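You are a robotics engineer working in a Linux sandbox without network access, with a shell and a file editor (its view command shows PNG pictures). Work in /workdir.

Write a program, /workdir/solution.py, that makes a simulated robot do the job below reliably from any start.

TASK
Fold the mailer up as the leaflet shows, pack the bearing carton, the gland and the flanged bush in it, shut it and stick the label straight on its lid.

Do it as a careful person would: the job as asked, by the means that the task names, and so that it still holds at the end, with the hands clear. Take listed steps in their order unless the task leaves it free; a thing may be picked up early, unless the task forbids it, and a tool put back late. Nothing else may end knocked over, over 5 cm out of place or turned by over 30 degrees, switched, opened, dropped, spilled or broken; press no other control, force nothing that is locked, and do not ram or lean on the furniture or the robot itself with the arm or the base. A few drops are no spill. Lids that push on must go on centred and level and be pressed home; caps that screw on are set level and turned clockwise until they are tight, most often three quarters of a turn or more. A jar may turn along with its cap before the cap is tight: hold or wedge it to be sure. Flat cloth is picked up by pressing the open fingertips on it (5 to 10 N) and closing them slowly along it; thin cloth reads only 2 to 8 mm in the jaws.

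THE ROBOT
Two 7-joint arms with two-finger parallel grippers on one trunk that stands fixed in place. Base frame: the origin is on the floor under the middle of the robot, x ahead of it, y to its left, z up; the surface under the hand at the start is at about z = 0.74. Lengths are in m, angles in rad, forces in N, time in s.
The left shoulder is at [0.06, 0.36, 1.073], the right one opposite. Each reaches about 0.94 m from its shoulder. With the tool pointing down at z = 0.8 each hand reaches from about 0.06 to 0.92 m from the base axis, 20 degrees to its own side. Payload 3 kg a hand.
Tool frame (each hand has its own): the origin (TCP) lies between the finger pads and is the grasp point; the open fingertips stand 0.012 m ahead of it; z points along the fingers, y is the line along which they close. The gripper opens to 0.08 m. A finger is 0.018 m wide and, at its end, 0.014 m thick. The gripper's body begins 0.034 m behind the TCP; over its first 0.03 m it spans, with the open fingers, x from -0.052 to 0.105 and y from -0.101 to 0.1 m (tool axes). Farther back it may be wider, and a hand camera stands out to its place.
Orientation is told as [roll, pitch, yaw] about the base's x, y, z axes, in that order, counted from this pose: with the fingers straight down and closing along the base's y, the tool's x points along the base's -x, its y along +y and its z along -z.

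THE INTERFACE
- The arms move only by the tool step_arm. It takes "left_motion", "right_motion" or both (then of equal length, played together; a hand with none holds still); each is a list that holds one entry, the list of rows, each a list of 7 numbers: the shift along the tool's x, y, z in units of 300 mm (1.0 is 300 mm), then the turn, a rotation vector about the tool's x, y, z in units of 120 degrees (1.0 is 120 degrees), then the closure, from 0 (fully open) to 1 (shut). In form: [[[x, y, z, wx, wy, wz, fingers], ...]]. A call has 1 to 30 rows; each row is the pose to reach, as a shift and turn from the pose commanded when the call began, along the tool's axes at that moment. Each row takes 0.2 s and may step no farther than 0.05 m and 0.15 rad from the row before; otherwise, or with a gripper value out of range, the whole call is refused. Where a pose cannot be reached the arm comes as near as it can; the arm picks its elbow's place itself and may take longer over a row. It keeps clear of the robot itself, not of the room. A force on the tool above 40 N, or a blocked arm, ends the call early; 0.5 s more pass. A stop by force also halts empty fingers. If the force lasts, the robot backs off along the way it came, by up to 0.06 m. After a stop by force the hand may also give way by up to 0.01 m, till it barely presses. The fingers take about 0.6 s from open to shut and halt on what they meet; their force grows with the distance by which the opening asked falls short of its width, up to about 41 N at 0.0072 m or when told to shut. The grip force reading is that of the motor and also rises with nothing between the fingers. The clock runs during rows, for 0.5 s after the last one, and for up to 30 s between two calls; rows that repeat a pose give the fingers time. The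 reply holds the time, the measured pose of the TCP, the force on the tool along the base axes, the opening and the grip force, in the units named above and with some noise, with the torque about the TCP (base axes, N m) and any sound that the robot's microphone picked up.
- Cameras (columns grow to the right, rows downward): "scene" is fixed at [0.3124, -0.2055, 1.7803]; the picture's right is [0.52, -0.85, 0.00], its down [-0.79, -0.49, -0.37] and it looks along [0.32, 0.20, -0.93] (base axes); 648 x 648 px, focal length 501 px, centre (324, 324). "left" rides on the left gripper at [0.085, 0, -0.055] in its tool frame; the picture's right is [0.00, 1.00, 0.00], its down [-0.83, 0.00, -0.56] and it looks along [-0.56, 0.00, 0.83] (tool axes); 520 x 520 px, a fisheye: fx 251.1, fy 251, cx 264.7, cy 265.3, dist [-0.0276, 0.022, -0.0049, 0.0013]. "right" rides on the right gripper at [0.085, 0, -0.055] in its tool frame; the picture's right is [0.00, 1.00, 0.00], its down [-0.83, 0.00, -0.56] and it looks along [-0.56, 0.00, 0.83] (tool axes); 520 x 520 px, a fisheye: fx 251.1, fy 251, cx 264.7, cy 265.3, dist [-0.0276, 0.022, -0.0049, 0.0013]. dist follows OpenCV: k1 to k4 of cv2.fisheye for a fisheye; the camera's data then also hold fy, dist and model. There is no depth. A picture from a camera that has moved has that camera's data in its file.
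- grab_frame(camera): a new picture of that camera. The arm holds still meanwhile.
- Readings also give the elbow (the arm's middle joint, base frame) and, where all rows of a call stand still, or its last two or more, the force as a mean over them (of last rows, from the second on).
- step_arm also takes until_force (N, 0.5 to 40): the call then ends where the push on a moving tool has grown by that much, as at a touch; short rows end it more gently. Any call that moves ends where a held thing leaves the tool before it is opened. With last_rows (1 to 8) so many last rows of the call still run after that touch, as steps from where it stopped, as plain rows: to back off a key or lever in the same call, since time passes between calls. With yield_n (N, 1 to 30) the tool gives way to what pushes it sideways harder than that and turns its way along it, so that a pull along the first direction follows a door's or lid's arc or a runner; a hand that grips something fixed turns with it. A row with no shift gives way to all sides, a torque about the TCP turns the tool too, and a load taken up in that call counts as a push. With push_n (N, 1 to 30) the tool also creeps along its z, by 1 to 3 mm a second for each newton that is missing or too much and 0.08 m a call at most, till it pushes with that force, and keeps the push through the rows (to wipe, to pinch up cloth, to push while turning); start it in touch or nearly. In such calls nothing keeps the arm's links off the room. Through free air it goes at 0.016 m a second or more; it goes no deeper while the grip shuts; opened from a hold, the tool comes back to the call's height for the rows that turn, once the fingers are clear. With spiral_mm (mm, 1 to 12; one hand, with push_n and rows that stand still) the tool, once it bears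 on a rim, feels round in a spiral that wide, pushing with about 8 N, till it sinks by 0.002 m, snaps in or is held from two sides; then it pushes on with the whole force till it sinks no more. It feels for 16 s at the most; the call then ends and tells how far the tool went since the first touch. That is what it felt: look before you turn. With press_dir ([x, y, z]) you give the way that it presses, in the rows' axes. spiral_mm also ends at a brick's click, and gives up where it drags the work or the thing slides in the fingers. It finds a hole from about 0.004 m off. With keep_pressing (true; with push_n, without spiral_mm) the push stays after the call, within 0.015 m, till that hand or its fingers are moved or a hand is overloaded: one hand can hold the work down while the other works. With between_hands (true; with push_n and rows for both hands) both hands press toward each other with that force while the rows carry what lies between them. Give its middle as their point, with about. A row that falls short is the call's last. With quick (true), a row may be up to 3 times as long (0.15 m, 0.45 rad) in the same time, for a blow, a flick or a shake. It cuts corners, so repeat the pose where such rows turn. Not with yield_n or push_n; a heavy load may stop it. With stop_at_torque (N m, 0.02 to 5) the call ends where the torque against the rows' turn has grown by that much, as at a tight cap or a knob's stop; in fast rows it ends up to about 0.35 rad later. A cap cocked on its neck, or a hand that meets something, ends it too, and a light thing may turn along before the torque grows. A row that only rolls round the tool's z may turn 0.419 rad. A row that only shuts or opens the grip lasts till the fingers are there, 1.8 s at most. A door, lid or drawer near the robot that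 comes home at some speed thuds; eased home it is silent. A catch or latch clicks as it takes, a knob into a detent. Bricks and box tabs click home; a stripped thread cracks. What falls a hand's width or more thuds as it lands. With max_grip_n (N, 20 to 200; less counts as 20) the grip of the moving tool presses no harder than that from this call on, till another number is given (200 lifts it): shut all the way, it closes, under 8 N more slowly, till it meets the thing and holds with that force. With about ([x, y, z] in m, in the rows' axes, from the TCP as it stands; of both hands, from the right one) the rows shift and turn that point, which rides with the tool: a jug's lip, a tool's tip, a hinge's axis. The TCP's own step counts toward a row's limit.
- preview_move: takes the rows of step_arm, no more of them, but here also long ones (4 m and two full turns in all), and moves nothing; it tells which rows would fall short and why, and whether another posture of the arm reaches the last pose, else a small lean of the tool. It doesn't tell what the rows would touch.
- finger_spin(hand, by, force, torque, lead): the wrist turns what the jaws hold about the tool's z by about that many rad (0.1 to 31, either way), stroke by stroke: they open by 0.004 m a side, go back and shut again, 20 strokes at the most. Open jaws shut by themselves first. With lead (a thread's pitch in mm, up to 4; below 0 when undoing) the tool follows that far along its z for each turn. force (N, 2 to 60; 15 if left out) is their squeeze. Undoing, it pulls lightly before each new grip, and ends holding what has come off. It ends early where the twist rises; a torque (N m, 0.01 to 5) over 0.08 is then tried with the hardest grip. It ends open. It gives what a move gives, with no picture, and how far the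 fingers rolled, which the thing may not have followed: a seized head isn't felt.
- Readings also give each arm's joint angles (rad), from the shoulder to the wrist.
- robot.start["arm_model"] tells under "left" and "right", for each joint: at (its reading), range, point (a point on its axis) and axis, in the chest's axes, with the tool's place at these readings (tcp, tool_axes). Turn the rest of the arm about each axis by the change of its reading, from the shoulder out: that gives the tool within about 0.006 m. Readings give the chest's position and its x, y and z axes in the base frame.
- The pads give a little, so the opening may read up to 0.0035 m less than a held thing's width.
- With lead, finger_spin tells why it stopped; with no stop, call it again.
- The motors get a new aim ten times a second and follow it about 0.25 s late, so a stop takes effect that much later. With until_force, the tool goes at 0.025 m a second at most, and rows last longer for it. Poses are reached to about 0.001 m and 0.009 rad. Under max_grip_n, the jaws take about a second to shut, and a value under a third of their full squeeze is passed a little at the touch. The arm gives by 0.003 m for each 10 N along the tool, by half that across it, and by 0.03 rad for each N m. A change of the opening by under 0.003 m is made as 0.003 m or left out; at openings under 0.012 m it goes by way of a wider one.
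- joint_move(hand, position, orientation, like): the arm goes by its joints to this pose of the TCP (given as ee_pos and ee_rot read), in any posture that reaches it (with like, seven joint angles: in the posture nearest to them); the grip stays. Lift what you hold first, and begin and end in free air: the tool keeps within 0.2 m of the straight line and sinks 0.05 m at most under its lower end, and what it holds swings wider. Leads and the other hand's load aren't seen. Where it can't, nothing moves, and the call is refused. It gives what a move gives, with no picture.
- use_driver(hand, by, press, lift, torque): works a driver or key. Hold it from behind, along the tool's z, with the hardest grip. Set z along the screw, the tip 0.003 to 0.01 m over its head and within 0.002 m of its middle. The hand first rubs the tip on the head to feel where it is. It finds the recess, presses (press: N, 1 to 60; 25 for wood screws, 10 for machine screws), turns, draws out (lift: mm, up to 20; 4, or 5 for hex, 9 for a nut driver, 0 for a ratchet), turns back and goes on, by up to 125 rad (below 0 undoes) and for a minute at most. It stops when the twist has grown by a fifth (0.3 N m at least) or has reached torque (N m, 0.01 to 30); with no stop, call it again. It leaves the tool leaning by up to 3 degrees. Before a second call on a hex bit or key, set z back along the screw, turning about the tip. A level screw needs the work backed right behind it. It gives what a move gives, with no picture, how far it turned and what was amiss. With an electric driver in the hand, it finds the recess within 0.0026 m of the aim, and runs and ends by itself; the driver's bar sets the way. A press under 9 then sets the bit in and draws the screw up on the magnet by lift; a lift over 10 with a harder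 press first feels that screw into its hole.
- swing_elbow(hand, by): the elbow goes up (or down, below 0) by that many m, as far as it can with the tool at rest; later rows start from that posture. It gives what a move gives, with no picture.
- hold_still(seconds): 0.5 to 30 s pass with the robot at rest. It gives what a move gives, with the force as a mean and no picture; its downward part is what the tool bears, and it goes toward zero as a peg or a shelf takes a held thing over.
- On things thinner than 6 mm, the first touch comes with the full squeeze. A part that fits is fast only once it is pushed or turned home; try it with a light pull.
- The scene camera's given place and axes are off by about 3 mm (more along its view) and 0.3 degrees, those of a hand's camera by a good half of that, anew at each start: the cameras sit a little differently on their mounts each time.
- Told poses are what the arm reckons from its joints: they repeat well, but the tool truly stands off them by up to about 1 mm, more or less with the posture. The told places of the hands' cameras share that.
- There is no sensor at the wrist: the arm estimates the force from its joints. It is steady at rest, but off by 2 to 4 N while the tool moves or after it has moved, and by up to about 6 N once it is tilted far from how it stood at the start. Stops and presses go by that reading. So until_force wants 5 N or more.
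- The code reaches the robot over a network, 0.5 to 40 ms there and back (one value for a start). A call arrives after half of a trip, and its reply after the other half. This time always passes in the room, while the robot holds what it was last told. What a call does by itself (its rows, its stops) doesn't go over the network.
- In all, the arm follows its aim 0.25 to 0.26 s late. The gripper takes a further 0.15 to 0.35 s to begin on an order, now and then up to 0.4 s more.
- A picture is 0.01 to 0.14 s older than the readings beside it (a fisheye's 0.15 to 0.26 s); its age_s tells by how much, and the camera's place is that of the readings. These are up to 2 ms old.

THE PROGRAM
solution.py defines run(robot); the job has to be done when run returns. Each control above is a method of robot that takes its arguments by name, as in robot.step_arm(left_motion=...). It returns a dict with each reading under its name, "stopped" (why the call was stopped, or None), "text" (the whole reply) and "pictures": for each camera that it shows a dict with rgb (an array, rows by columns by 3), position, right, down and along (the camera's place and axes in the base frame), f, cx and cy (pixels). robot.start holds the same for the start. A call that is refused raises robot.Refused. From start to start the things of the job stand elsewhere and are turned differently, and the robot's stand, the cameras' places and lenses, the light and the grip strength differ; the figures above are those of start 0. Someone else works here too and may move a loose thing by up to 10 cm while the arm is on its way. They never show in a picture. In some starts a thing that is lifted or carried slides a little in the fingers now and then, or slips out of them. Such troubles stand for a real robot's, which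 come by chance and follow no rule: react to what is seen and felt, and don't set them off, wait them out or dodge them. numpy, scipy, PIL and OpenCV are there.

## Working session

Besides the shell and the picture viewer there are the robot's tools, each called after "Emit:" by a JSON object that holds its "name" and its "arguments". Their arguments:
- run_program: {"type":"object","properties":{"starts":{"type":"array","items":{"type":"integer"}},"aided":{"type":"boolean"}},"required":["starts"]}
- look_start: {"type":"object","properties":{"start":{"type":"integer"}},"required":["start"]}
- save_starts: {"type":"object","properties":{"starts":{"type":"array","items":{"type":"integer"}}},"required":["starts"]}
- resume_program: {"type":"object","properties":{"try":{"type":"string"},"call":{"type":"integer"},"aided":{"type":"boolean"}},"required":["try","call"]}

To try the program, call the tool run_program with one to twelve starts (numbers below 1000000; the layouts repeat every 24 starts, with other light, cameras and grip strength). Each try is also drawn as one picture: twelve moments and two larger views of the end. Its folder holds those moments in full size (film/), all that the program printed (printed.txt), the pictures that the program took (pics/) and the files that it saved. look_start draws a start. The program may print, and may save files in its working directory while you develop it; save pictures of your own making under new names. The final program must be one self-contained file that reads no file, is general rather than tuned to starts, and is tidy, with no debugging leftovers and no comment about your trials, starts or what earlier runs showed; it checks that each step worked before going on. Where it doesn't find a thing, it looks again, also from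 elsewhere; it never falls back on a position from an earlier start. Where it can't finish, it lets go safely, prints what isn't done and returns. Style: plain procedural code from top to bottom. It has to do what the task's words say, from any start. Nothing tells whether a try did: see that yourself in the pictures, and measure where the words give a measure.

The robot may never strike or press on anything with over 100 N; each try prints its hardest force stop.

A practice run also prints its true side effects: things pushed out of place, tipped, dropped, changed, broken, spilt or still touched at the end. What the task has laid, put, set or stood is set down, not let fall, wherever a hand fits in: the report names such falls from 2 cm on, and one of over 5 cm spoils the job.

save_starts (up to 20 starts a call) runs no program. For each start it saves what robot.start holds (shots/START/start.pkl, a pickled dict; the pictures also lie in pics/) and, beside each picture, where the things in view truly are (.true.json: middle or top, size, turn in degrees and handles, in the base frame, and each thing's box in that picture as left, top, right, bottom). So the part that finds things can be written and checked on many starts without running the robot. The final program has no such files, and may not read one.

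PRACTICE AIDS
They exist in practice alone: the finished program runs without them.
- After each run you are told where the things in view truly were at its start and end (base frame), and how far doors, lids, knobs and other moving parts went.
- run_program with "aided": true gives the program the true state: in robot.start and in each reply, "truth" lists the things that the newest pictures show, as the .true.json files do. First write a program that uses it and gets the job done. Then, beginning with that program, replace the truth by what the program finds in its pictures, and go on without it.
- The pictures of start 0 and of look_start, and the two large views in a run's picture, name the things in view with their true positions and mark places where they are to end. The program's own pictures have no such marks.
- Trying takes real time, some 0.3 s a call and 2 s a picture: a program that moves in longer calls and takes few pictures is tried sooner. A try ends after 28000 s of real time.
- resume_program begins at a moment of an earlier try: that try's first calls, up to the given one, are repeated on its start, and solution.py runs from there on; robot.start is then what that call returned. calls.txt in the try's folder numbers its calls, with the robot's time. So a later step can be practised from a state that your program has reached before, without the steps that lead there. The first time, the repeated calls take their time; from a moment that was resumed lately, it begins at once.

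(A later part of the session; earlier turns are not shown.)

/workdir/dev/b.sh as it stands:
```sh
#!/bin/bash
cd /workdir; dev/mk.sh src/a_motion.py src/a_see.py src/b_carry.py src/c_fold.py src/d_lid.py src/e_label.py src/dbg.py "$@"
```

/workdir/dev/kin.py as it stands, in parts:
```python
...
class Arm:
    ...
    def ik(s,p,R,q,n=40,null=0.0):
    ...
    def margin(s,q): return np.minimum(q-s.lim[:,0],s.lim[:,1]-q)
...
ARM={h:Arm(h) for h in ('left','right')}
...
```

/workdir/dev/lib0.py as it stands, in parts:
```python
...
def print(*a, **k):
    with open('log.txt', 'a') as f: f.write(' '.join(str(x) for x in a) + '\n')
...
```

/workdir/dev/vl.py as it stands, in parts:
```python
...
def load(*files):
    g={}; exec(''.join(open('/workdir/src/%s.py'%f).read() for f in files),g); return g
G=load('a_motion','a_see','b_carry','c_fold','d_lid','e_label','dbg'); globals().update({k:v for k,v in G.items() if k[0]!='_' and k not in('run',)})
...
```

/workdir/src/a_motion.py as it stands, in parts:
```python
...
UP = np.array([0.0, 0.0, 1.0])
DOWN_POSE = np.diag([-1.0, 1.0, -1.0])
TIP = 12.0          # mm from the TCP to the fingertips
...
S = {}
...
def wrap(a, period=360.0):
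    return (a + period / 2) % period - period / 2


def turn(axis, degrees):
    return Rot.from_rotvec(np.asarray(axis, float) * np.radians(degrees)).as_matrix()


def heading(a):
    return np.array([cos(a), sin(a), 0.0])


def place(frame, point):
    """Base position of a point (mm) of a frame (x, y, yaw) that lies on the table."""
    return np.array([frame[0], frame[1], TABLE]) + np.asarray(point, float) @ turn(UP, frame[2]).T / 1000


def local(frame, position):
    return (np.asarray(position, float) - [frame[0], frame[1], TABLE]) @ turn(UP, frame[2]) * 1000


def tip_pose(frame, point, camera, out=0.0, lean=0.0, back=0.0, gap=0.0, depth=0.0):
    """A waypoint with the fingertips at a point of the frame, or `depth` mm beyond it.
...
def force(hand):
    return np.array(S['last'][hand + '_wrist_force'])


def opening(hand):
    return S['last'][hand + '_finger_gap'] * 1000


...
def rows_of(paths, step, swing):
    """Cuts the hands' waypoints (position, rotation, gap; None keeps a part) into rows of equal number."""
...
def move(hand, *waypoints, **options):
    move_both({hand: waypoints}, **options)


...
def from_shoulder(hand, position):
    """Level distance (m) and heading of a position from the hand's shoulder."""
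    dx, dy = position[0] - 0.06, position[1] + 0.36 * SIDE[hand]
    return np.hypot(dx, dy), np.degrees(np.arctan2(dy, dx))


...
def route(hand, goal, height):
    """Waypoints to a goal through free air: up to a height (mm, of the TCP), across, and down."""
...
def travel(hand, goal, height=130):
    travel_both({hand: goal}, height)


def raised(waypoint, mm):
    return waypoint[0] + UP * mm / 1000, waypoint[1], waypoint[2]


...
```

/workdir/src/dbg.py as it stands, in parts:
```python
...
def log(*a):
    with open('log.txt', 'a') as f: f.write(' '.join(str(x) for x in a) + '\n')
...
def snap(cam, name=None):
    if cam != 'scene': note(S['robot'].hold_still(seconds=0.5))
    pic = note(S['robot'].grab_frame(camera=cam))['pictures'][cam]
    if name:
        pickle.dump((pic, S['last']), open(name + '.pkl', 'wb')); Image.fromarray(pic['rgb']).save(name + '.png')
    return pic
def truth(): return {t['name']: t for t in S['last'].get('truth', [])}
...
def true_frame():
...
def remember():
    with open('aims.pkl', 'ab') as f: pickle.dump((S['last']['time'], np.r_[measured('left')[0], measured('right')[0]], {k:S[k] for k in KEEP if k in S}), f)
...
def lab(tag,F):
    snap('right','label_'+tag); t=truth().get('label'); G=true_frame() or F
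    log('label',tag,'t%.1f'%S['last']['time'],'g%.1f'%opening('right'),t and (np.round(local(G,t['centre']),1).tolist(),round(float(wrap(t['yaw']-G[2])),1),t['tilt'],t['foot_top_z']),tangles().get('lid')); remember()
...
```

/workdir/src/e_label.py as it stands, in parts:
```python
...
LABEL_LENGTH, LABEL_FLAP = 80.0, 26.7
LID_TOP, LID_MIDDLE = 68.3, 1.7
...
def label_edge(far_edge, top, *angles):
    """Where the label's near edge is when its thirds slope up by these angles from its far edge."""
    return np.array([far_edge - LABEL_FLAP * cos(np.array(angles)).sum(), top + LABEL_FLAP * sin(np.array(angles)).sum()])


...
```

```bash
cd /workdir && for r in 033 035 036 037; do echo == $r $(ls runs/${r}_start*/ | grep -c png); cut -c1-190 runs/${r}_start*/log.txt | head -12; done; grep -n -i -A40 "def label_\|def lab" runs/037_start4/solution.py | cut -c1-200 | head -70; ls runs/034_start4
```

```text
== 033 5
start | L [-69.8, 115.2, 16.1] F[-4.9, -6.8, 28.0] g0.0 | R [64.4, 20.9, 45.1] F[0.8, -6.1, 5.3] g80.0 | M[0.0, 0.0, -0.0] z2 t0 | fw=142 rfe=-13 
[[1.0, 0.0, 0.0], [0.0, -1.0, -0.01], [0.0, 0.01, -1.0]]
[ 64.5 -19.2  33.4]
[64.2 60.8 32.8]
a145 | L [-69.8, 115.2, 16.1] F[-4.7, -6.3, 27.8] g0.0 | R [64.1, 22.7, 42.3] F[4.0, -12.3, 11.9] g80.0 | M[-0.0, -0.0, -0.0] z1 t0 | fw=146 rfe=-18 
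a150 | L [-69.8, 115.3, 16.1] F[-4.6, -5.9, 27.3] g0.0 | R [64.3, 24.3, 40.0] F[1.7, -14.7, 16.4] g80.0 | M[-0.0, 0.0, -0.0] z1 t0 | fw=148 rfe=-25 
a155 | L [-69.8, 115.3, 16.1] F[-4.3, -5.2, 27.1] g0.0 | R [64.2, 25.6, 37.9] F[5.2, -18.2, 21.8] g80.0 | M[-0.1, -0.0, -0.0] z1 t0 | fw=151 rfe=-32 
  off right [-2.4  0.5  4.9] 0.022 []
a160 | L [-69.8, 115.3, 16.1] F[-4.6, -5.3, 26.6] g0.0 | R [63.9, 26.8, 35.6] F[6.5, -18.7, 26.6] g80.0 | M[-0.0, 0.0, -0.0] z1 t0 | fw=154 rfe=-42 
  off right [-1.7  0.4  4.9] 0.02 []
a165 | L [-69.8, 115.3, 16.1] F[-4.4, -5.5, 26.9] g0.0 | R [64.0, 28.8, 31.6] F[6.3, -19.2, 24.0] g80.0 | M[-0.1, 0.0, -0.0] z1 t0 | fw=159 rfe=-59 
  off right [-1.3  0.2  5.4] 0.02 []
== 035 3
SHORT ['right hand out of reach, approached as far as the arm can: row 2 (row 2: joint 5 at its end (1 is at the shoulder); short by 0.016 m and 0.0 rad)']
ABORT
== 036 12
pre R [  0.2 -77.9  85.4] F [-1.1 -0.3  1.1] g32.1 (array([ 0.,  0., 75.]), -115.0, 0, [0.815, 0.816], [0.06, 0.08, 0.0]) []
in R [  0.2 -33.8  86. ] F [ 1.6  1.3 -0.1] g32.1 (array([ 0.,  0., 75.]), -115.0, 0, [0.815, 0.816], [0.06, 0.08, 0.0]) []
  off right [ 2.9 -1.4  6.8] 0.015 []
shut R [  0.1 -30.6  91.9] F [ 2.   7.6 15.1] g0.6 (array([-0.2, -6.7, 95. ]), -116.0, 50, [0.815, 0.856], [0.06, 0.08, 0.0]) []
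pull-30 R [ -0.  -37.8  87.2] F [-0.7  0.6 -0.3] g0.4 (array([  0.1, -12.1,  88. ]), -115.0, 44, [0.809, 0.847], [0.06, 0.08, 0.0]) []
pull-40 R [ -0.  -47.6  91.1] F [-0.5  1.5  0.7] g0.4 (array([  0.1, -14.3,  84. ]), -115.0, 6, [0.813, 0.834], [0.06, 0.08, 0.0]) []
pull-60 R [  0.6 -67.8  97.6] F [-0.6  1.6  1.3] g0.4 (array([ -0.1, -35.3,  88. ]), -115.0, 10, [0.815, 0.841], [0.06, 0.08, 0.0]) []
pull-90 R [  0.4 -98.7 109.6] F [-0.2  2.4  0.2] g0.4 (array([  0.6, -77. ,  80. ]), -115.0, 54, [0.788, 0.852], [0.06, 0.08, 0.0]) []
pull-120 R [   0.  -128.1  138.8] F [1.9 2.8 1.7] g0.4 (array([   0.2, -106.9,  110. ]), -115.0, 54, [0.818, 0.882], [0.06, 0.08, 0.0]) []
SHORT ['right hand out of reach, approached as far as the arm can: row 1 (row 1: the arm would meet the other arm; short by 0.029 m and 0.052 rad)']
ABORT
== 037 13
over R [  0.3 -32.8 109. ] F [1.8 2.  1. ] g0.4 (array([ -0.3, -11.2,  80. ]), -115.0, 54, [0.788, 0.852]) []
z60 R [ -0.1 -33.1  69.6] F [0.9 1.9 2.4] g0.4 (array([ -0.3, -11.2,  40. ]), -115.0, 54, [0.748, 0.812]) []
z50 R [ -0.3 -33.   59. ] F [ 0.4  1.6 -0.8] g0.4 (array([-0.7, -8. , 33. ]), -115.0, 47, [0.743, 0.802]) []
z40 R [ -0.4 -33.1  49.8] F [1.8 2.4 0.9] g0.4 (array([-0.1, -4.5, 28. ]), -115.0, 37, [0.743, 0.793]) []
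z30 R [ -0.4 -33.   39.7] F [0.  3.  2.6] g0.4 (array([-0.1, -2.2, 23. ]), -115.0, 27, [0.743, 0.783]) []
z22 R [ -0.5 -33.   34.6] F [-0.5  2.2  8.7] g0.4 (array([-0.5, -1.3, 20. ]), -115.0, 23, [0.743, 0.777]) []
  off right [ 1.4 -0.   7.6] 0.035 []
z16 R [ -0.5 -32.5  32.7] F [-0.7  5.4 15.9] g0.4 (array([-0.9, -0.4, 19. ]), -115.0, 22, [0.743, 0.776]) []
  off right [ 1.3 -0.1  7.5] 0.039 []
open R [ -0.4 -32.5  32.7] F [1.5 1.3 1.9] g8.8 (array([-1. , -2.7, 18. ]), -115.0, 24, [0.743, 0.773]) []
  off right [ 3.1 -0.9  7.5] 0.035 []
back10 R [ -0.5 -40.5  32.7] F [-0.4  8.1 16.7] g8.8 (array([ -0.7, -10.3,  18. ]), -115.0, 25, [0.743, 0.773]) []
calls.txt
film.png
h0.pkl
h0.png
h1.pkl
h1.png
h2.pkl
h2.png
l0.pkl
l0.png
l1.pkl
l1.png
l2.pkl
l2.png
log.txt
poses.pkl
printed.txt
solution.pygrep: runs/037_start4/solution.py: No such file or directory
```

```bash
cd /workdir && for r in $(seq 38 46); do d=$(ls -d runs/0${r}_* | head -1); echo == $d; cut -c1-170 $d/log.txt 2>/dev/null | head -0;  done | tr '\n' ' '; for r in 038 039 040 041 042; do echo == $r; cut -c1-150 runs/${r}_*/log.txt | sed -E 's/array//; s/ +/ /g' | grep -v "off right" | head -16; done
```

```text
== runs/038_start4 == runs/039_start4 == runs/040_start4 == runs/041_start4 == runs/042_start4 == runs/043_start4 == runs/044_start4 == runs/045_start4 == runs/046_start4 == 038
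above r [ 0.2 -87.4 25.4] F [-0.6 -0.1 2.7] g80.0 f0 M [-0.1, 0.1, -0.1] [0.0, -0.0] []
touch r [ -0.6 -87.7 13.6] F [3. 3.1 4.5] g80.0 f0 M [-0.1, 0.1, -0.1] [0.0, -0.0] []
press r [ -0.6 -87.6 13.4] F [ 4.5 1.7 16.2] g80.0 f0 M [-0.1, 0.1, -0.1] [0.0, -0.0] []
STOPPED stopped in row 2 (right hand): the force on the tool passed its limit at 40 N (the readings are from after the stop); the commanded pose is no
l-2 g74 r [ -1.2 -87.4 13.6] F [-0.1 -0.4 0.4] g74.0 f0 M [-0.7, -2.3, -0.1] [0.0, -0.0] ['stops so far: 1, the hardest at 40 N', 'stopped in row 2 
l-2 g71 r [ -1.2 -86.3 13.4] F [ 0.6 -0.1 13. ] g70.5 f0 M [-0.7, -3.0, -0.1] [0.0, -0.0] ['stops so far: 1, the hardest at 40 N']
l3 g70 r [ -1. -85.4 15.9] F [-0.8 -0.6 8.6] g70.5 f0 M [-0.7, -2.9, -0.1] [0.0, -0.0] ['stops so far: 1, the hardest at 40 N']
l8 g68 r [ -0.9 -83.2 20. ] F [0.1 3.9 5.7] g67.5 f0 M [-0.5, -3.4, -0.0] [0.0, 0.0] ['stops so far: 1, the hardest at 40 N']
l14 g66 r [ -1. -80.8 24.8] F [-1.7 1.6 3. ] g67.3 f0 M [-0.5, -3.4, -0.0] [0.0, 0.0] ['stops so far: 1, the hardest at 40 N']
l22 g63 r [ -0.8 -77. 29.8] F [-2.2 2.2 7.4] g64.0 f0 M [-0.4, -4.2, -0.1] [0.0, 0.0] ['stops so far: 1, the hardest at 40 N']
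l30 g60 r [ -0.7 -72.3 33.7] F [-1. 2.2 8.7] g59.5 f0 M [0.1, -5.8, -0.0] [0.0, 0.0] ['stops so far: 1, the hardest at 40 N']
l22 g48 r [ -0.3 -71.2 26.8] F [-1.7 -0.4 6.2] g46.2 f0 M [0.3, -6.1, -0.0] [0.0, 0.0] ['stops so far: 1, the hardest at 40 N']
l12 g32 r [ -0.2 -68.9 19.8] F [ 3. -1.8 8.4] g32.0 f0 M [-0.1, -5.8, -0.2] [0.0, -0.0] ['stops so far: 1, the hardest at 40 N']
l4 g16 r [ 0.1 -63.5 15.5] F [ 2.3 -2. 10. ] g15.2 f0 M [-0.5, -6.1, -0.1] [0.0, -0.0] ['stops so far: 1, the hardest at 40 N']
l0 g6 r [ 0.1 -59.4 14.8] F [ 3.4 -1.1 10.1] g6.0 f0 M [-0.7, -5.8, -0.1] [0.0, -0.0] ['stops so far: 1, the hardest at 40 N']
== 039
--- -2.2 1.5 0
press r [ -0. -87.1 13.6] F [1. 2.2 3.6] g80.0 f0 M [0.0, 0.0, -0.0] [-0.0, -0.0] 
l-2 g76 r [ -0.2 -87.4 13.7] F [0.6 1.1 3.1] g76.0 f0 M [-0.2, -0.7, 0.0] [0.0, -0.0] 
l-2 g72 r [ -0.3 -87.3 13.6] F [-0.5 2.8 1.5] g72.0 f0 M [-0.4, -1.3, -0.1] [0.0, -0.0] 
l2 g72 r [ -0.3 -86.1 15.7] F [1.5 3.1 4.2] g72.0 f0 M [-0.1, -1.0, -0.1] [0.0, -0.0] 
l6 g69 r [ -0.5 -84. 18.8] F [1.1 2.5 3.7] g69.0 f0 M [-0.2, -1.3, -0.1] [0.0, 0.0] 
--- -3 1 0
press r [ -0.3 -87.3 14.4] F [ 1.7 2.8 10. ] g79.8 f0 M [0.0, 0.0, -0.0] [0.0, -0.0] 
l-3 g76 r [ -0.6 -88.6 13.7] F [ 1.7 -1.3 12.2] g76.2 f1 M [0.0, -0.1, -0.0] [0.0, -0.0] 
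l-3 g72 r [ -0.7 -90. 13.8] F [ 0.9 -2.8 9.9] g73.0 f3 M [0.0, -0.1, -0.0] [0.0, -0.0] 
l2 g72 r [ -0.2 -85.9 15.9] F [ 1.3 -0.3 3.3] g72.2 f0 M [0.0, 1.8, 0.0] [0.0, -0.0] 
l6 g69 r [ -0.6 -84.2 19.1] F [-0.1 2.4 2.3] g69.3 f1 M [-0.2, 1.1, 0.0] [0.0, 0.0] 
--- -4 1.5 -1
STOPPED stopped in row 5 (right hand): the force on the tool passed its limit at 40 N (the readings are from after the stop); the commanded pose is no
press r [ -0.2 -87.8 15.7] F [ 1.2 -0.4 0.4] g80.0 f0 M [0.0, 0.0, -0.0] [0.0, -0.0] 
l-4 g76 r [ -0.3 -88.9 14.4] F [ 1.9 -3.7 13.8] g76.5 f2 M [0.0, 0.0, -0.0] [0.0, -0.0] 
== 040
STOP stopped in row 3 (right hand): the force on the tool passed its limit at 40 N (the reading []
TROUBLE the right hand was stopped: stopped in row 3 (right hand): the force on the tool passed its limit at 40 N (the readings are from after the sto
== 041
hold t10 L(-292.3 164.7 243.5) F(-2 -1 0) g80.0 R(39.5 -0.1 16.5) F(3 -3 13) g0.0 M(-0.1 0.3 -0.0) 
bite t17 L(-155.8 -85.0 12.1) F(-7 -1 2) g0.0 R(41.2 0.7 16.4) F(5 -2 15) g0.0 M(2.1 1.0 0.8) 
rolled t19 L(-157.3 -84.5 15.0) F(1 -2 4) g0.0 R(40.9 0.6 16.3) F(5 -2 15) g0.0 M(2.2 0.4 1.3) 
lifted t21 L(-138.3 -83.8 38.4) F(-1 -4 -1) g0.0 R(40.9 0.6 16.3) F(4 -2 14) g0.0 M(2.2 0.4 1.3) 
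STOP out of reach ['r as the arm can: row 7 (row 7: the arm would meet the other arm; short by 0.008 m and 0.0 rad)']
TROUBLE the left hand was stopped: out of reach
== 042
--side 1.5 3 -0.5 t16 L(-158.4 -84.1 12.2) F(-5 2 -0) g0.0 R(39.8 -20.2 16.6) F(3 -1 12) g0.0 M(0.3 0.1 0.2) 
 l12 t17 L(-157.5 -84.1 13.5) F(-0 -1 -1) g0.0 M(1.2 0.0 0.8) 
 l28 t19 L(-158.2 -84.5 14.7) F(1 -3 2) g0.0 M(1.2 0.0 0.8) 
--pad 1.5 3 -0.5 t27 L(-130.4 -83.6 14.3) F(-9 -3 8) g39.8 R(39.1 -20.5 16.4) F(5 -1 13) g0.0 M(-0.0 0.0 0.0) 
 l12 t28 L(-131.1 -84.5 18.8) F(-7 -2 -0) g40.8 M(0.7 0.1 0.4) lfe=2
 l28 t29 L(-133.4 -83.5 26.9) F(1 -1 1) g40.0 M(1.6 -0.1 0.9) 
--side 1.5 5 -1 t38 L(-159.0 -84.5 12.1) F(-7 -2 5) g0.0 R(37.7 -20.9 16.3) F(5 1 14) g0.0 M(0.0 0.0 0.0) 
 l12 t39 L(-156.4 -84.3 13.6) F(-5 -1 4) g0.0 M(0.7 -0.9 1.0) 
 l28 t41 L(-156.5 -83.9 14.7) F(0 -3 1) g0.0 M(0.6 -0.9 1.0) 
--pad 0.5 3 0.3 t49 L(-130.0 -83.8 14.4) F(-5 -1 5) g40.5 R(36.8 -20.9 16.3) F(2 1 13) g0.0 M(0.0 0.0 -0.0) 
 l12 t50 L(-131.3 -84.7 19.7) F(-5 -2 1) g40.5 M(0.8 0.1 0.3) lfe=3
 l28 t51 L(-133.8 -84.3 27.8) F(-2 -2 -0) g40.0 M(1.1 -0.1 0.5) 
--side 0 4 0.3 t59 L(-159.1 -84.0 12.5) F(-2 -1 2) g0.0 R(35.8 -21.1 16.3) F(4 -0 14) g0.0 M(0.0 0.0 0.0) 
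 l12 t60 L(-160.2 -84.1 14.1) F(-5 -1 -1) g0.0 M(0.5 -0.0 0.4) 
 l28 t62 L(-158.5 -84.7 15.8) F(-1 -2 -1) g0.0 M(0.4 -0.1 0.5) 
--pad 2.5 3 -1.2 t70 L(-129.8 -83.7 14.3) F(-11 -3 11) g40.3 R(35.2 -21.4 16.3) F(5 1 15) g0.0 M(0.0 0.0 -0.0) 
```

```bash
cd /workdir && grep -l -i "LABEL" runs/0[5-8]*/solution.py | tr '\n' ' '; echo; for d in $(ls -d runs/0[5-8]*); do n=$(grep -c -i -E "tilt|\[0\.8[0-9]+, 0\.[89]" $d/log.txt 2>/dev/null); m=$(grep -c -E "\[0\.8[0-9]+, 0\.[89]" $d/log.txt 2>/dev/null); [ "${m:-0}" -gt 0 ] && echo $d $m; done
```

```text
runs/086_start4/solution.py runs/087_start4/solution.py runs/088_start25/solution.py runs/088_start33/solution.py runs/089_start25/solution.py 
runs/086_start4 19
runs/087_start4 9
```

```bash
cd /workdir && cut -c1-170 runs/086_start4/log.txt; cut -c1-170 runs/087_start4/log.txt;  grep -A22 "^LABEL_TILT" runs/086_start4/solution.py | cut -c1-200
```

```text
(np.float64(0.4470426743846592), np.float64(0.06567108003533234), np.float64(-87.57187929855806)) (0.534, -0.365, -95.0) 32.0
1 over t420.2 R [ -1.7 -21.2 115.3] F [4. 2. 1.] g69.5 (array([ 0.,  0., 75.]), 0.0, 0, [0.815, 0.816]) q [ 0.2  0.1 -0.2  2.6  1.5  0.6  0.1]
2 beside t423.1 R [-6.2 -7.5 78.5] F [0. 1. 0.] g69.5 (array([ 0.,  0., 75.]), 0.0, 0, [0.815, 0.816]) q [ 0.2  0.3 -0.3  2.5  1.6  0.6 -0. ]
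3 20 t426.0 R [-1.7 -6.2 94.2] F [ 2.  1. -2.] g69.5 (array([ 0.,  0., 80.]), 0.0, 0, [0.815, 0.825]) q [ 0.2  0.2 -0.3  2.5  1.6  0.6  0. ]
4 up t428.9 R [ -1.8   9.4 110.3] F [ 1.  1. -2.] g69.5 (array([ 0.3,  8.1, 88. ]), 0.0, 0, [0.815, 0.841]) q [ 0.2  0.2 -0.3  2.5  1.5  0.6  0.1]
5 pinched t432.2 R [ -1.9 -23.1  97.3] F [ 2. -4.  2.] g0.0 (array([ 0.3,  8.1, 88. ]), 0.0, 0, [0.815, 0.841]) q [ 0.2  0.2 -0.3  2.6  1.6  0.6  0. ]
6 peel t434.3 R [ -2.1 -27.4 110. ] F [ 1.  1. -0.] g0.5 (array([-0.2,  2. , 94. ]), 0.0, 26, [0.815, 0.853]) q [ 0.2  0.2 -0.3  2.6  1.6  0.6  0. ]
7 peel t436.6 R [ -1.  -19.6 128.7] F [ 3.  3. -1.] g0.5 (array([  0.6,   5.1, 104. ]), 0.0, 47, [0.815, 0.872]) q [ 0.2  0.1 -0.3  2.6  1.5  0.6  0.1]
8 peel t439.1 R [ -2.    2.1 146.4] F [2. 2. 1.] g0.5 (array([ -0.4,  16. , 112. ]), 0.0, 69, [0.815, 0.89]) q [ 0.2  0.1 -0.3  2.5  1.4  0.6  0.2]
9 free t441.1 R [ -1.7   1.5 176.6] F [ 2.  4. -0.] g0.5 (array([  0.8,  14.1, 142. ]), 0.0, 70, [0.845, 0.92]) q [ 0.2  0.  -0.3  2.6  1.3  0.6  0.3]
10 above t446.2 R [ -1.6  12.6 152.1] F [ 2.  1. -1.] g0.5 (array([  0.8,  25.9, 118. ]), np.float64(-0.4), 70, [0.82, 0.896]) q [0.8 0.4 0.1 2.2 2.  0.1 0.4]
11 lay (68.0, 68.0, 68.0) t448.3 R [ -1.6  12.1 140. ] F [-0.  1.  1.] g0.5 (array([ -0.3,  25. , 106. ]), np.float64(-0.4), 70, [0.808, 0.883]) q [0.8 0.4 0.1 2.1 2.1 0.
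12 lay (68.0, 58, 45) t450.6 R [ -1.4  -0.7 131.8] F [ 1.  1. -1.] g0.5 (array([  0.5,  19. , 101. ]), np.float64(-0.4), 58, [0.807, 0.875]) q [0.9 0.4 0.1 2.1 2.2 0.1 0.
13 lay (68.0, 45, 20) t453.0 R [ -1.7 -11.5 118.8] F [2. 2. 1.] g0.5 (array([ 0.3, 14. , 95. ]), np.float64(-0.4), 43, [0.807, 0.862]) q [0.9 0.4 0.  2.2 2.3 0.1 0.1]
14 lay (68.0, 25, 0) t455.5 R [ -1.9 -18.3 101.8] F [ 3.  1. -1.] g0.5 (array([ 0.1, 11. , 86. ]), np.float64(-0.4), 25, [0.807, 0.845]) q [ 1.   0.4 -0.   2.1  2.4  0.1 
15 lay (68.0, 2, 0) t457.8 R [ -1.6 -20.7  91.3] F [3. 1. 0.] g0.5 (array([ 0.1, 10. , 81. ]), np.float64(-0.4), 5, [0.807, 0.834]) q [ 1.   0.4 -0.1  2.1  2.4  0.2 -0. ]
16 open t460.4 R [-1.6 -7.5 97. ] F [ 3. -1. -0.] g30.0 (array([ 0.1, 11. , 84. ]), np.float64(-0.4), 27, [0.808, 0.84]) q [ 0.9  0.5 -0.   2.1  2.3  0.1  0. ]
17 52 t462.5 R [ -2.2 -13.5  93.2] F [1. 0. 0.] g29.7 (array([ 0.,  8., 80.]), np.float64(-0.4), 20, [0.808, 0.832]) q [ 1.   0.5 -0.   2.1  2.4  0.1 -0. ]
18 back t465.2 R [ -1.9 -38.6  93.1] F [ 2.  2. -1.] g60.0 (array([-0.1,  5. , 67. ]), np.float64(-0.4), 1, [0.806, 0.808]) q [ 1.   0.4 -0.1  2.2  2.5  0.2 -0.1]
19 off t467.1 R [ -2.  -38.6 133.4] F [ 2. -0. -1.] g60.0 (array([-0.1,  5. , 67. ]), np.float64(-0.4), 1, [0.806, 0.808]) q [ 1.   0.3 -0.   2.2  2.4  0.1  0. ]
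NO AIM FOUND
1 touch t478.9 R [12.1  2.5 80.8] F [0. 2. 4.] M [-0. -0.] (array([ 0.5,  1.3, 67. ]), -0.5, 1, [0.806, 0.808]) 90.3 []
2 dragged t482.2 R [-2.3  2.7 80. ] F [5. 2. 1.] M [-3.6  0.6] (array([ 0.2,  1.9, 66. ]), 0.1, 2, [0.804, 0.808]) 91.3 []
3 off t484.1 R [ -3.6   2.3 100.1] F [2. 1. 0.] M [-2.8  0.7] (array([ 0.4,  1.7, 66. ]), 0.3, 2, [0.804, 0.808]) 91.3 []
4 press t496.0 R [-0.1  1.6 78.3] F [ 4. -1. 13.] M [-0.1  0. ] (array([ 0.5,  1.7, 66. ]), 0.3, 2, [0.804, 0.808]) 91.5 []
5 press t500.8 R [-0.9 28.6 79.3] F [ 4. -4. 13.] M [-0.1  0. ] (array([ 0.5,  1.7, 66. ]), 0.3, 2, [0.804, 0.808]) 91.5 []
6 press t506.2 R [  0.  -25.4  77.2] F [ 5. -1.  8.] M [-0.   0.1] (array([ 0.5,  1.7, 66. ]), 0.3, 2, [0.804, 0.808]) 91.5 []
7 touch t517.6 R [11.3  2.  80. ] F [ 0. -0.  4.] M [-0.1  0.1] (array([ 0.5,  1.7, 66. ]), 0.3, 2, [0.804, 0.808]) 91.5 []
8 dragged t520.9 R [-2.8  2.3 80. ] F [4. 5. 1.] M [-3.8  1.2] (array([ 0.2,  1.7, 66. ]), -0.1, 2, [0.804, 0.808]) 91.5 []
9 off t522.8 R [ -3.4   2.  100.1] F [ 3.  2. -0.] M [-2.7  1.3] (array([ 0.2,  1.6, 66. ]), 0.0, 2, [0.804, 0.808]) 91.5 []
LABEL_TILT = 22.0


def label_roll(label):
    """The sideways lean that keeps the right hand from leaning toward its own shoulder."""
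    return 32.0 if wrap(label[2] + 90 - from_shoulder('right', label)[1]) > -14 else -32.0


def label_pose(frame, roll, edge, gap, depth=15.0):
    """The label's near edge (Y, z) lies on the front finger's pad, `depth` mm from its tip."""
    lean = turn(UP, frame[2]) @ turn((1, 0, 0), LABEL_TILT) @ turn((0, 1, 0), roll)
    return (place(frame, (0, *edge)) + lean @ (0, gap / 2, TIP - depth) / 1000, lean @ turn(UP, 0 if roll > 0 else 180) @ DOWN_POSE, gap)


def label_edge(far_edge, top, *angles):
    """Where the label's near edge is when its thirds slope up by these angles from its far edge."""
    return np.array([far_edge - LABEL_FLAP * cos(np.array(angles)).sum(), top + LABEL_FLAP * sin(np.array(angles)).sum()])


def take_label(label, roll):
    def lifting(angle, gap=70, depth=15, clear=0):
        return label_pose(label, roll, label_edge(LABEL_LENGTH / 2 - clear, FEEDER_TOP, angle, 0, 0), gap, depth)
    upright = 90 - LABEL_TILT
```

```bash
cd /workdir && cat dev/kin.py | head -70; cat dev/k6.py | head -40; python3 - <<'E'
import pickle
L=pickle.load(open('/workdir/dev/layouts.pkl','rb'))
print(type(L)); k=list(L)[0] if isinstance(L,dict) else 0; print(L[k] if len(str(L[k]))<900 else str(L[k])[:900])
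E
```

```text
import numpy as np, pickle
from scipy.spatial.transform import Rotation as Rot
ST=pickle.load(open('/workdir/shots/4/start.pkl','rb'))
CH=np.array([0,0,1.073])
def rodr(a,t):
    K=np.array([[0,-a[2],a[1]],[a[2],0,-a[0]],[-a[1],a[0],0]]); return np.eye(3)+np.sin(t)*K+(1-np.cos(t))*K@K
class Arm:
    def __init__(s,h):
        m=ST['arm_model'][h]; s.h=h; s.q0=np.array(m['at']); s.lim=np.array(m['range']); s.P=np.array(m['point'])+CH; s.A=np.array(m['axis']); s.A/=np.linalg.norm(s.A,axis=1)[:,None]
        s.t=np.array(m['tcp'])+CH; s.R=Rot.from_matrix(np.array(m['tool_axes']).T).as_matrix()
        s.home=np.array([0,0,0,2.1,0,1.0,0])
    def fk(s,q):
        R=np.eye(3); t=np.zeros(3); P=[];A=[];F=[]
        for i in range(7):
            P.append(R@s.P[i]+t); A.append(R@s.A[i]); Q=rodr(s.A[i],q[i]-s.q0[i]); t=t+R@(s.P[i]-Q@s.P[i]); R=R@Q
        return R@s.t+t,R@s.R,np.array(P),np.array(A)
    def ik(s,p,R,q,n=40,null=0.0):
        q=np.array(q,float)
        for it in range(n):
            t,Rt,P,A=s.fk(q); e=np.r_[p-t,0.3*Rot.from_matrix(R@Rt.T).as_rotvec()]
            if np.linalg.norm(e)<2e-4 and (it>8 or not null): break
            J=np.vstack([np.cross(A,t-P).T,0.3*A.T])
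            u=(q-s.lim.mean(1))/(np.ptp(s.lim,axis=1)/2); w=1/(1+20*np.clip(np.abs(u)-0.85,0,1)**2/0.0225)
            Jp=(J*w).T@np.linalg.inv((J*w)@J.T+1e-5*np.eye(6)); dq=Jp@e
            if null: dq+=(np.eye(7)-Jp@J)@(-null*u**3*w)
            m=np.abs(dq).max(); q=np.clip(q+dq*min(1,0.3/max(m,1e-9)),s.lim[:,0],s.lim[:,1])
        t,Rt,P,A=s.fk(q)
        return q,np.linalg.norm(p-t)+0.3*Rot.from_matrix(R@Rt.T).magnitude()
    def margin(s,q): return np.minimum(q-s.lim[:,0],s.lim[:,1]-q)
    def balls(s,q,gap=0.08):
        t,R,P,A=s.fk(q); B=[]
        def seg(a,b,r,n): B.extend([(*(a+(b-a)*k/(n-1)),r) for k in range(n)])
        seg(P[0]-[0,0,0.3],P[0],0.075,4); seg(P[0],P[2],0.065,5); seg(P[3]-A[3]*0.05,P[3]+A[3]*0.05,0.06,2)
        w=P[4]; f=A[4]*np.sign(A[4]@(P[4]-P[3])); e=w-f*0.384
        seg(e,w-f*0.2,0.062,4); sgn=1
        seg(w-f*0.2+A[5]*0.04*sgn,w+A[5]*0.08*sgn,0.05,4); seg(w-A[5]*0.02,w,0.055,2)
        z=R[:,2]; seg(t-z*0.245,t-z*0.13,0.048,3)
        return np.array(B)
ARM={h:Arm(h) for h in ('left','right')}
def look_R(z,xh):
    z=np.array(z,float); z/=np.linalg.norm(z); x=np.array(xh,float); x-=z*(x@z); x/=np.linalg.norm(x); return np.column_stack([x,np.cross(z,x),z])
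def best(h,p,R):
    a=ARM[h]; out=(-9,None)
    for q7 in (-2.5,-0.8,1.0):
        q,e=a.ik(np.array(p),R,[0.3,0.3,0,2.1,0,0.8,q7],60,0.3)
        if e<2e-3 and a.margin(q).min()>out[0]: out=(a.margin(q).min(),q)
    return out
exec(open('/workdir/dev/vl.py').read())
import kin
rec=[]
def play(paths,step=45,swing=8,again=2,**o):
    rows=rows_of(paths,60,15)
    for h in paths: rec.extend((h,r) for r in rows[h]); S['aim'][h]=rows[h][-1]
for k in ('st','log','check','lab'): G[k]=lambda *a:None
G.update(play=play,walls=lambda *a:'',tab=lambda *a:'',clicks=lambda:1,has_moved=lambda *a:False,opening=lambda h:5,holds_card=lambda h:True)
def margin(h,poses):
    a=kin.ARM[h]; q=None; worst=9; far=0
    for p,R,g in poses:
        best=(-9,None)
        for q0 in ([q] if q is not None else [])+[[0.3,0.3,0,2.1,0,0.8,-.8],[0.3,0.3,0,2.1,0,0.8,-2.5],[0.3,0.3,0,2.1,0,0.8,1],[1,1.2,-1.2,2.1,1,0.8,-.8],[-1,1.2,1.2,2.1,-1,0.8,-.8]]:
            qq,e=a.ik(p,R,q0,40,0.3); m=a.margin(qq)[[0,1,2,3,4,5,6]].min() if e<1e-3 else -e
            if m>best[0]: best=(m,qq)
            if m>.15: break
        q=best[1]; worst=min(worst,best[0]); far=max(far,np.linalg.norm(a.fk(q)[2][5]-a.fk(q)[2][0]))
    return worst,far
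def tryit(name,h,F,fn,start=None):
    S.update(frame=F,work=F,unsure=set(),angles={'left front ear':88,'right front ear':88},aim={k:look_pose(F,k) for k in HANDS}); 
    if start: S['aim'][OTHER[h]]=start
    rec.clear(); fn(); return '%s/%s %5.2f %.2f'%(name,h[0],*margin(h,[r for k,r in rec if k==h]))
for F in [(.385,.09,-90),(.45,.09,-90),(.49,.09,-87),(.48,.22,-90),(.525,.16,-90),(.575,.09,-87),(.52,.09,-90)]:
    o=[]
    for h in HANDS:
        o.append(tryit('tuck',h,F,lambda:(fold_tuck(F,h),shut_lid(F,h))))
        o.append(tryit('wing',h,F,lambda:fold_wing(F,h)))
    o.append(tryit('lab','right',F,lambda:(lay_label(32),lay_label(-32))))
    o.append(tryit('bear','right',F,lambda:fold_back_ear(F,'right'),pinch_pose(F,'left')))
    o.append(tryit('bear','left',F,lambda:fold_back_ear(F,'left'),pinch_pose(F,'right')))
    o.append(tryit('bw','left',F,lambda:raise_back_wall(F,'left'),pinch_pose(F,'right')))
    print(F,' | '.join(o))
<class 'dict'>
{'mailer': {'name': 'mailer', 'centre': [0.538, -0.005, 0.741], 'size': [0.196, 0.118, 0.003], 'yaw': -115.0, 'tilt': 0, 'foot_top_z': [0.74, 0.743], 'box': [252, 326, 348, 429]}, 'bearing carton': {'name': 'bearing carton', 'centre': [0.711, 0.175, 0.748], 'size': [0.05, 0.05, 0.017], 'yaw': 6.0, 'tilt': 0, 'foot_top_z': [0.74, 0.757], 'box': [259, 260, 289, 289]}, 'mailer inside': {'name': 'mailer inside', 'top': [0.542, -0.007, 0.743], 'size': [0.152, 0.091], 'yaw': -115.0}, 'gland': {'name': 'gland', 'centre': [0.427, 0.275, 0.748], 'size': [0.036, 0.042, 0.016], 'yaw': -87.0, 'tilt': 0, 'foot_top_z': [0.74, 0.756], 'box': [153, 343, 174, 361]}, 'flanged bush': {'name': 'flanged bush', 'centre': [0.621, 0.316, 0.749], 'size': [0.038, 0.038, 0.018], 'yaw': 151.0, 'tilt': 0, 'foot_top_z': [0.74, 0.758], 'box': [194, 269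, 211, 285]}, 'label': {'name': 'label', 'centre': [0.665, -0.417, 
```

```bash
cd /workdir && cat dev/vl.py; cat > dev/k7.py <<'E'
exec(open('/workdir/dev/vl.py').read())
import kin
a=kin.ARM['right']; print(np.round(a.lim,2).T)
L=pickle.load(open('/workdir/dev/layouts.pkl','rb'))
def track(poses,q):
    out=[]
    for p,R,g in poses:
        q,e=a.ik(p,R,q,40,0.05); out.append((q[5],a.margin(q).min(),e))
    o=np.array(out); return '%5.2f %5.2f %s'%(o[:,0].min(),o[:,1].min(),'X' if o[:,2].max()>1e-3 else ' ')
for k in sorted(L):
    t=L[k]['label']; lab=(*t['centre'][:2],t['yaw']); s=[]
    for roll,cam in ((0,0),(0,180),(15,0),(32,0),(-32,180)):
        lean = turn(UP, lab[2]) @ turn((1, 0, 0), 22) @ turn((0, 1, 0), roll)
        goal=(place(lab,(0,-10,80)),lean@turn(UP,cam)@DOWN_POSE,0)
        S['aim']={'right':tip_pose((max(.4,lab[0]+.03),lab[1],0),(0,0,185),180)}
        rows=rows_of({'right':route('right',goal,170)+[raised(goal,100)]},45,8)['right']
        q,_=a.ik(*rows[0][:2],[0,0,0,2.1,0,1,0],60,0.3)
        s.append(track(rows,q))
    r,az=from_shoulder('right',lab); print('%2d %.2f %.2f yaw%4d r%.2f off%4d'%(k,*lab,r,wrap(lab[2]+90-az)),'|'.join(s))
E
python3 dev/k7.py
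```

```text
import sys,pickle,glob,json,time,numpy as np,cv2
from PIL import Image
def load(*files):
    g={}; exec(''.join(open('/workdir/src/%s.py'%f).read() for f in files),g); return g
G=load('a_motion','a_see','b_carry','c_fold','d_lid','e_label','dbg'); globals().update({k:v for k,v in G.items() if k[0]!='_' and k not in('run',)})
def reset(): S['mount']={h:np.zeros(6) for h in HANDS}
def getpic(path,hand=None):
    pic,last=pickle.load(open(path,'rb')); S['last']=last
    return sorted_picture(hand or ('left' if 'left' in path else 'right'),pic)
def overlay(p,faces=(),classes=False,k=1):
    im=p['rgb'].copy()
    if classes:
        for n,c in (('blue',(0,0,255)),('wood',(0,160,0)),('white',(255,0,255)),('dark',(255,255,0))): im[p[n]]=(im[p[n]]*.5+np.array(c)*.5)
    im=cv2.resize(im,None,fx=k,fy=k,interpolation=cv2.INTER_CUBIC)
    for f in faces: cv2.polylines(im,[np.round(((f+.5)*k-.5)*8).astype(np.int32)],True,(255,0,0),1,cv2.LINE_AA,3)
    return im
def sheet(ims,cols,out='/workdir/dev/m.png'):
    ims=list(ims)+[np.zeros_like(ims[0])]*(-len(ims)%cols)
    Image.fromarray(np.vstack([np.hstack(ims[i:i+cols]) for i in range(0,len(ims),cols)])).save(out)
def err(F,T): return np.round([*local(T,[*F[:2],0])[:2],wrap(F[2]-T[2])],2)
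def shot(s,c):
    st_=pickle.load(open('/workdir/shots/%d/start.pkl'%s,'rb')); T={}
    for k in ('scene','left','right'):
        for t in json.load(open('/workdir/shots/%d/pics/000_%s.true.json'%(s,k)))['things']: T[t['name']]=t
    S['last']={'truth':list(T.values())}
    return sorted_picture(c,st_['pictures'][c]),T
def crop(p,c,half,res,img=None):
    g=np.arange(-half,half,res)/1000; X,Y=np.meshgrid(g,-g); P=np.stack([X+c[0],Y+c[1],0*X+c[2]],-1)
    return sample(p['rgb'] if img is None else img,project(p,P))
def getv(path):
    raw,last,keep,extra=pickle.load(open(glob.glob('/workdir/runs/'+path+'*.pkl')[0],'rb')); S.update(keep); S['last']=last
    return [sorted_picture(p['hand'],p) for p in raw],extra
[[-2.86 -1.73 -2.86  0.1  -2.86 -0.58 -3.65]
 [ 2.86  1.73  2.86  3.04  2.86  3.12  2.08]]
 0 0.67 -0.42 yaw -54 r0.61 off  41  0.29  0.84  | 0.17  0.75  | 0.66  0.99  | 0.87  1.07  | 0.00  0.58  
 1 0.43 -0.41 yaw-119 r0.38 off -20 -0.36  0.04  | 0.03  0.06  | 0.01  0.09  | 0.26  0.14  | 0.62  0.29  
 2 0.70 -0.29 yaw-100 r0.64 off -15  0.16  0.52  | 0.13  0.70  | 0.15  0.72  | 0.37  0.94  | 0.77  1.08  
 3 0.62 -0.40 yaw -85 r0.57 off   9 -0.02  0.55  |-0.09  0.49  | 0.31  0.70  | 0.68  0.80  | 0.44  0.71  
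 4 0.53 -0.36 yaw -95 r0.47 off  -4 -0.26  0.01  |-0.28  0.29  | 0.18  0.39  | 0.48  0.45  | 0.57  0.48  
 5 0.56 -0.37 yaw -63 r0.50 off  28  0.11  0.44  | 0.03  0.36  | 0.46  0.55  | 0.73  0.70  | 0.24  0.49  
 6 0.67 -0.33 yaw -58 r0.61 off  29  0.16  0.74  | 0.07  0.65  | 0.51  0.91  | 0.85  1.08  | 0.22  0.79  
 7 0.45 -0.41 yaw -89 r0.40 off   8 -0.06  0.08  |-0.45  0.05  | 0.29  0.17  | 0.55  0.26  | 0.42  0.20  
 8 0.59 -0.42 yaw -64 r0.54 off  32  0.15  0.58  | 0.02  0.57  | 0.52  0.70  | 0.77  0.86  | 0.20  0.60  
 9 0.37 -0.37 yaw -79 r0.31 off  12  0.27  0.00 X| 0.19  0.00 X| 0.36  0.00 X| 0.59  0.03  | 0.44  0.00 X
10 0.51 -0.32 yaw -64 r0.45 off  20  0.06  0.29  | 0.06  0.12  | 0.38  0.39  | 0.65  0.52  | 0.30  0.36  
11 0.75 -0.34 yaw-115 r0.69 off -26  0.36  0.35  | 0.28  0.85  | 0.21  0.70  | 0.26  0.84  | 0.96  0.91  
12 0.58 -0.39 yaw -89 r0.52 off   4 -0.17  0.41  |-0.18  0.40  | 0.25  0.54  | 0.59  0.62  | 0.50  0.58  
13 0.59 -0.40 yaw-125 r0.53 off -31 -0.03  0.02  | 0.10  0.55  |-0.12  0.46  | 0.23  0.59  | 0.76  0.83  
14 0.61 -0.40 yaw-122 r0.55 off -27 -0.01  0.15  | 0.07  0.61  |-0.03  0.55  | 0.28  0.65  | 0.77  0.88  
15 0.56 -0.55 yaw-108 r0.53 off   3 -0.10  0.47  |-0.15  0.42  | 0.30  0.58  | 0.60  0.65  | 0.47  0.62  
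16 0.66 -0.38 yaw -69 r0.60 off  23  0.13  0.71  | 0.04  0.61  | 0.47  0.88  | 0.82  1.03  | 0.26  0.80  
17 0.55 -0.33 yaw-100 r0.49 off -13 -0.20  0.00  |-0.08  0.37  | 0.09  0.42  | 0.40  0.47  | 0.64  0.58  
18 0.65 -0.39 yaw-114 r0.59 off -21  0.07  0.34  | 0.06  0.64  | 0.04  0.62  | 0.34  0.77  | 0.79  0.97  
19 0.41 -0.50 yaw -77 r0.37 off  34  0.12  0.06  |-0.25  0.03  | 0.49  0.18  | 0.65  0.31  | 0.15  0.12  
20 0.57 -0.33 yaw-104 r0.51 off -17 -0.15  0.00  |-0.04  0.45  | 0.04  0.46  | 0.36  0.53  | 0.68  0.67  
21 0.59 -0.44 yaw -93 r0.53 off   5 -0.11  0.46  |-0.15  0.42  | 0.28  0.58  | 0.62  0.67  | 0.48  0.62  
22 0.73 -0.35 yaw -82 r0.67 off   7  0.17  0.75  | 0.11  0.69  | 0.38  0.95  | 0.69  1.06  | 0.45  1.03  
23 0.50 -0.52 yaw -87 r0.47 off  23  0.12  0.33  | 0.12  0.18  | 0.45  0.43  | 0.67  0.57  | 0.29  0.40  
```

```bash
cd /workdir && cat > dev/k8.py <<'E'
exec(open('/workdir/dev/vl.py').read())
import kin
a=kin.ARM['right']
def track(poses,q):
    out=[]
    for p,R,g in poses:
        q,e=a.ik(p,R,q,40,0.05); out.append((q[5],a.margin(q).min(),e))
    o=np.array(out); return '%5.2f %5.2f %s'%(o[:,0].min(),o[:,1].min(),'X' if o[:,2].max()>1e-3 else ' ')
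for F in [(.45,.09,-90),(.45,.0,-90),(.45,.22,-90),(.49,.22,-87),(.525,.16,-90),(.575,.09,-87),(.55,.22,-90)]:
  for roll,cam in ((32,0),(-32,180)):
    s=[]
    for tilt in (22,10,0,-15,-35):
        lean = turn(UP, F[2]) @ turn((1, 0, 0), tilt) @ turn((0, 1, 0), roll)
        goal=(place(F,(0,-10,85)),lean@turn(UP,cam)@DOWN_POSE,0)
        S['aim']={'right':tip_pose((.55,-.37,0),(0,0,185),180)}
        rows=rows_of({'right':route('right',goal,185)},45,8)['right']
        q,_=a.ik(*rows[0][:2],[0,0,0,2.1,0,1,0],60,0.3)
        s.append(track(rows,q))
    print(F,roll,'|'.join(s))
E
python3 dev/k8.py; cat > src/t2.py <<'E'

def stand_clear(): pass
def lb(tag):
    snap('left','L_'+tag); t=truth().get('label'); G=true_frame() or S['frame']
    log(tag,'t%.1f'%S['last']['time'],'g%.1f'%opening('right'),np.round(force('right'),1),t and (np.round(local(G,t['centre']),1).tolist(),round(float(wrap(t['yaw']-G[2])),1),t['tilt'],t['foot_top_z'])); remember()
def label_pose(frame, roll, edge, gap, depth=15.0, tilt=22):
    lean = turn(UP, frame[2]) @ turn((1, 0, 0), tilt) @ turn((0, 1, 0), roll)
    return (place(frame, (0, *edge)) + lean @ (0, gap / 2, TIP - depth) / 1000, lean @ turn(UP, 0 if roll > 0 else 180) @ DOWN_POSE, gap)
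def FIRST():
    roll=32
    def laying(*angles, gap=0):
        return label_pose(S['frame'], roll, label_edge(LID_MIDDLE + LABEL_LENGTH / 2, LID_TOP, *angles), gap, tilt=90-angles[0])
    travel('left', tip_pose(S['frame'], (-115, 0, 85), 0, 180, 40, gap=80), 200)
    move('right', raised(laying(80,80,80), 10), step=10)
    for i,angles in enumerate(((80,80,80), (84, 70, 55), (88, 50, 25), (90, 28, 0), (90, 2, 0))):
        move('right', laying(*angles), step=6); lb('1%d'%i)
    for z in (2,4,6): move('right', raised(laying(90,0,0),-z), step=1); lb('2%d'%z)
    move('right', laying(90,0,0), step=2); lb('30')
    move('right', *[laying(90, 0, 0, gap=gap) for gap in (14, 14, 30, 30)]); lb('31')
    position, rotation, _ = S['aim']['right']
    for i in range(1,4):
        move('right', (position + heading(S['frame'][2] - 90) * 0.012*i, rotation, 30), step=5); lb('4%d'%i)
E
dev/b.sh src/t2.py
```

```text
(0.45, 0.09, -90) 32 -0.11  0.46  |-0.22  0.01  | 0.04  0.00  | 0.38  0.01  | 0.69  0.01  
(0.45, 0.09, -90) -32  0.64  0.55  | 0.69  0.58  | 0.70  0.60  | 0.70  0.62  | 0.70  0.62  
(0.45, 0.0, -90) 32  0.05  0.39  | 0.14  0.46  | 0.28  0.51  | 0.47  0.00 X| 0.69  0.00  
(0.45, 0.0, -90) -32  0.63  0.52  | 0.68  0.55  | 0.70  0.58  | 0.70  0.62  | 0.70  0.62  
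(0.45, 0.22, -90) 32 -0.01  0.49  | 0.14  0.51  | 0.26  0.35  | 0.45  0.21  | 0.69  0.12  
(0.45, 0.22, -90) -32  0.66  0.57  | 0.69  0.59  | 0.70  0.51  | 0.70  0.16 X| 0.70  0.15 X
(0.49, 0.22, -87) 32 -0.14  0.43  | 0.21  0.35  | 0.35  0.23  | 0.55  0.13  | 0.70  0.06  
(0.49, 0.22, -87) -32  0.65  0.59  | 0.69  0.53  | 0.70  0.22 X| 0.70  0.40 X| 0.70  0.32 X
(0.525, 0.16, -90) 32 -0.29  0.29  | 0.20  0.33  | 0.34  0.21  | 0.55  0.12  | 0.70  0.05  
(0.525, 0.16, -90) -32  0.66  0.61  | 0.69  0.62  | 0.70  0.60  | 0.70  0.20 X| 0.70  0.52 X
(0.575, 0.09, -87) 32 -0.08  0.49  | 0.25  0.62  | 0.47  0.52  | 0.70  0.38  | 0.70  0.00 X
(0.575, 0.09, -87) -32  0.65  0.62  | 0.69  0.62  | 0.70  0.62  | 0.70  0.54  | 0.70  0.20 X
(0.55, 0.22, -90) 32  0.02  0.48  | 0.29  0.28  | 0.41  0.18  | 0.61  0.08  | 0.70  0.01  
(0.55, 0.22, -90) -32  0.67  0.25 X| 0.69  0.10 X| 0.70  0.21 X| 0.70  0.37 X| 0.70  0.39 X
```

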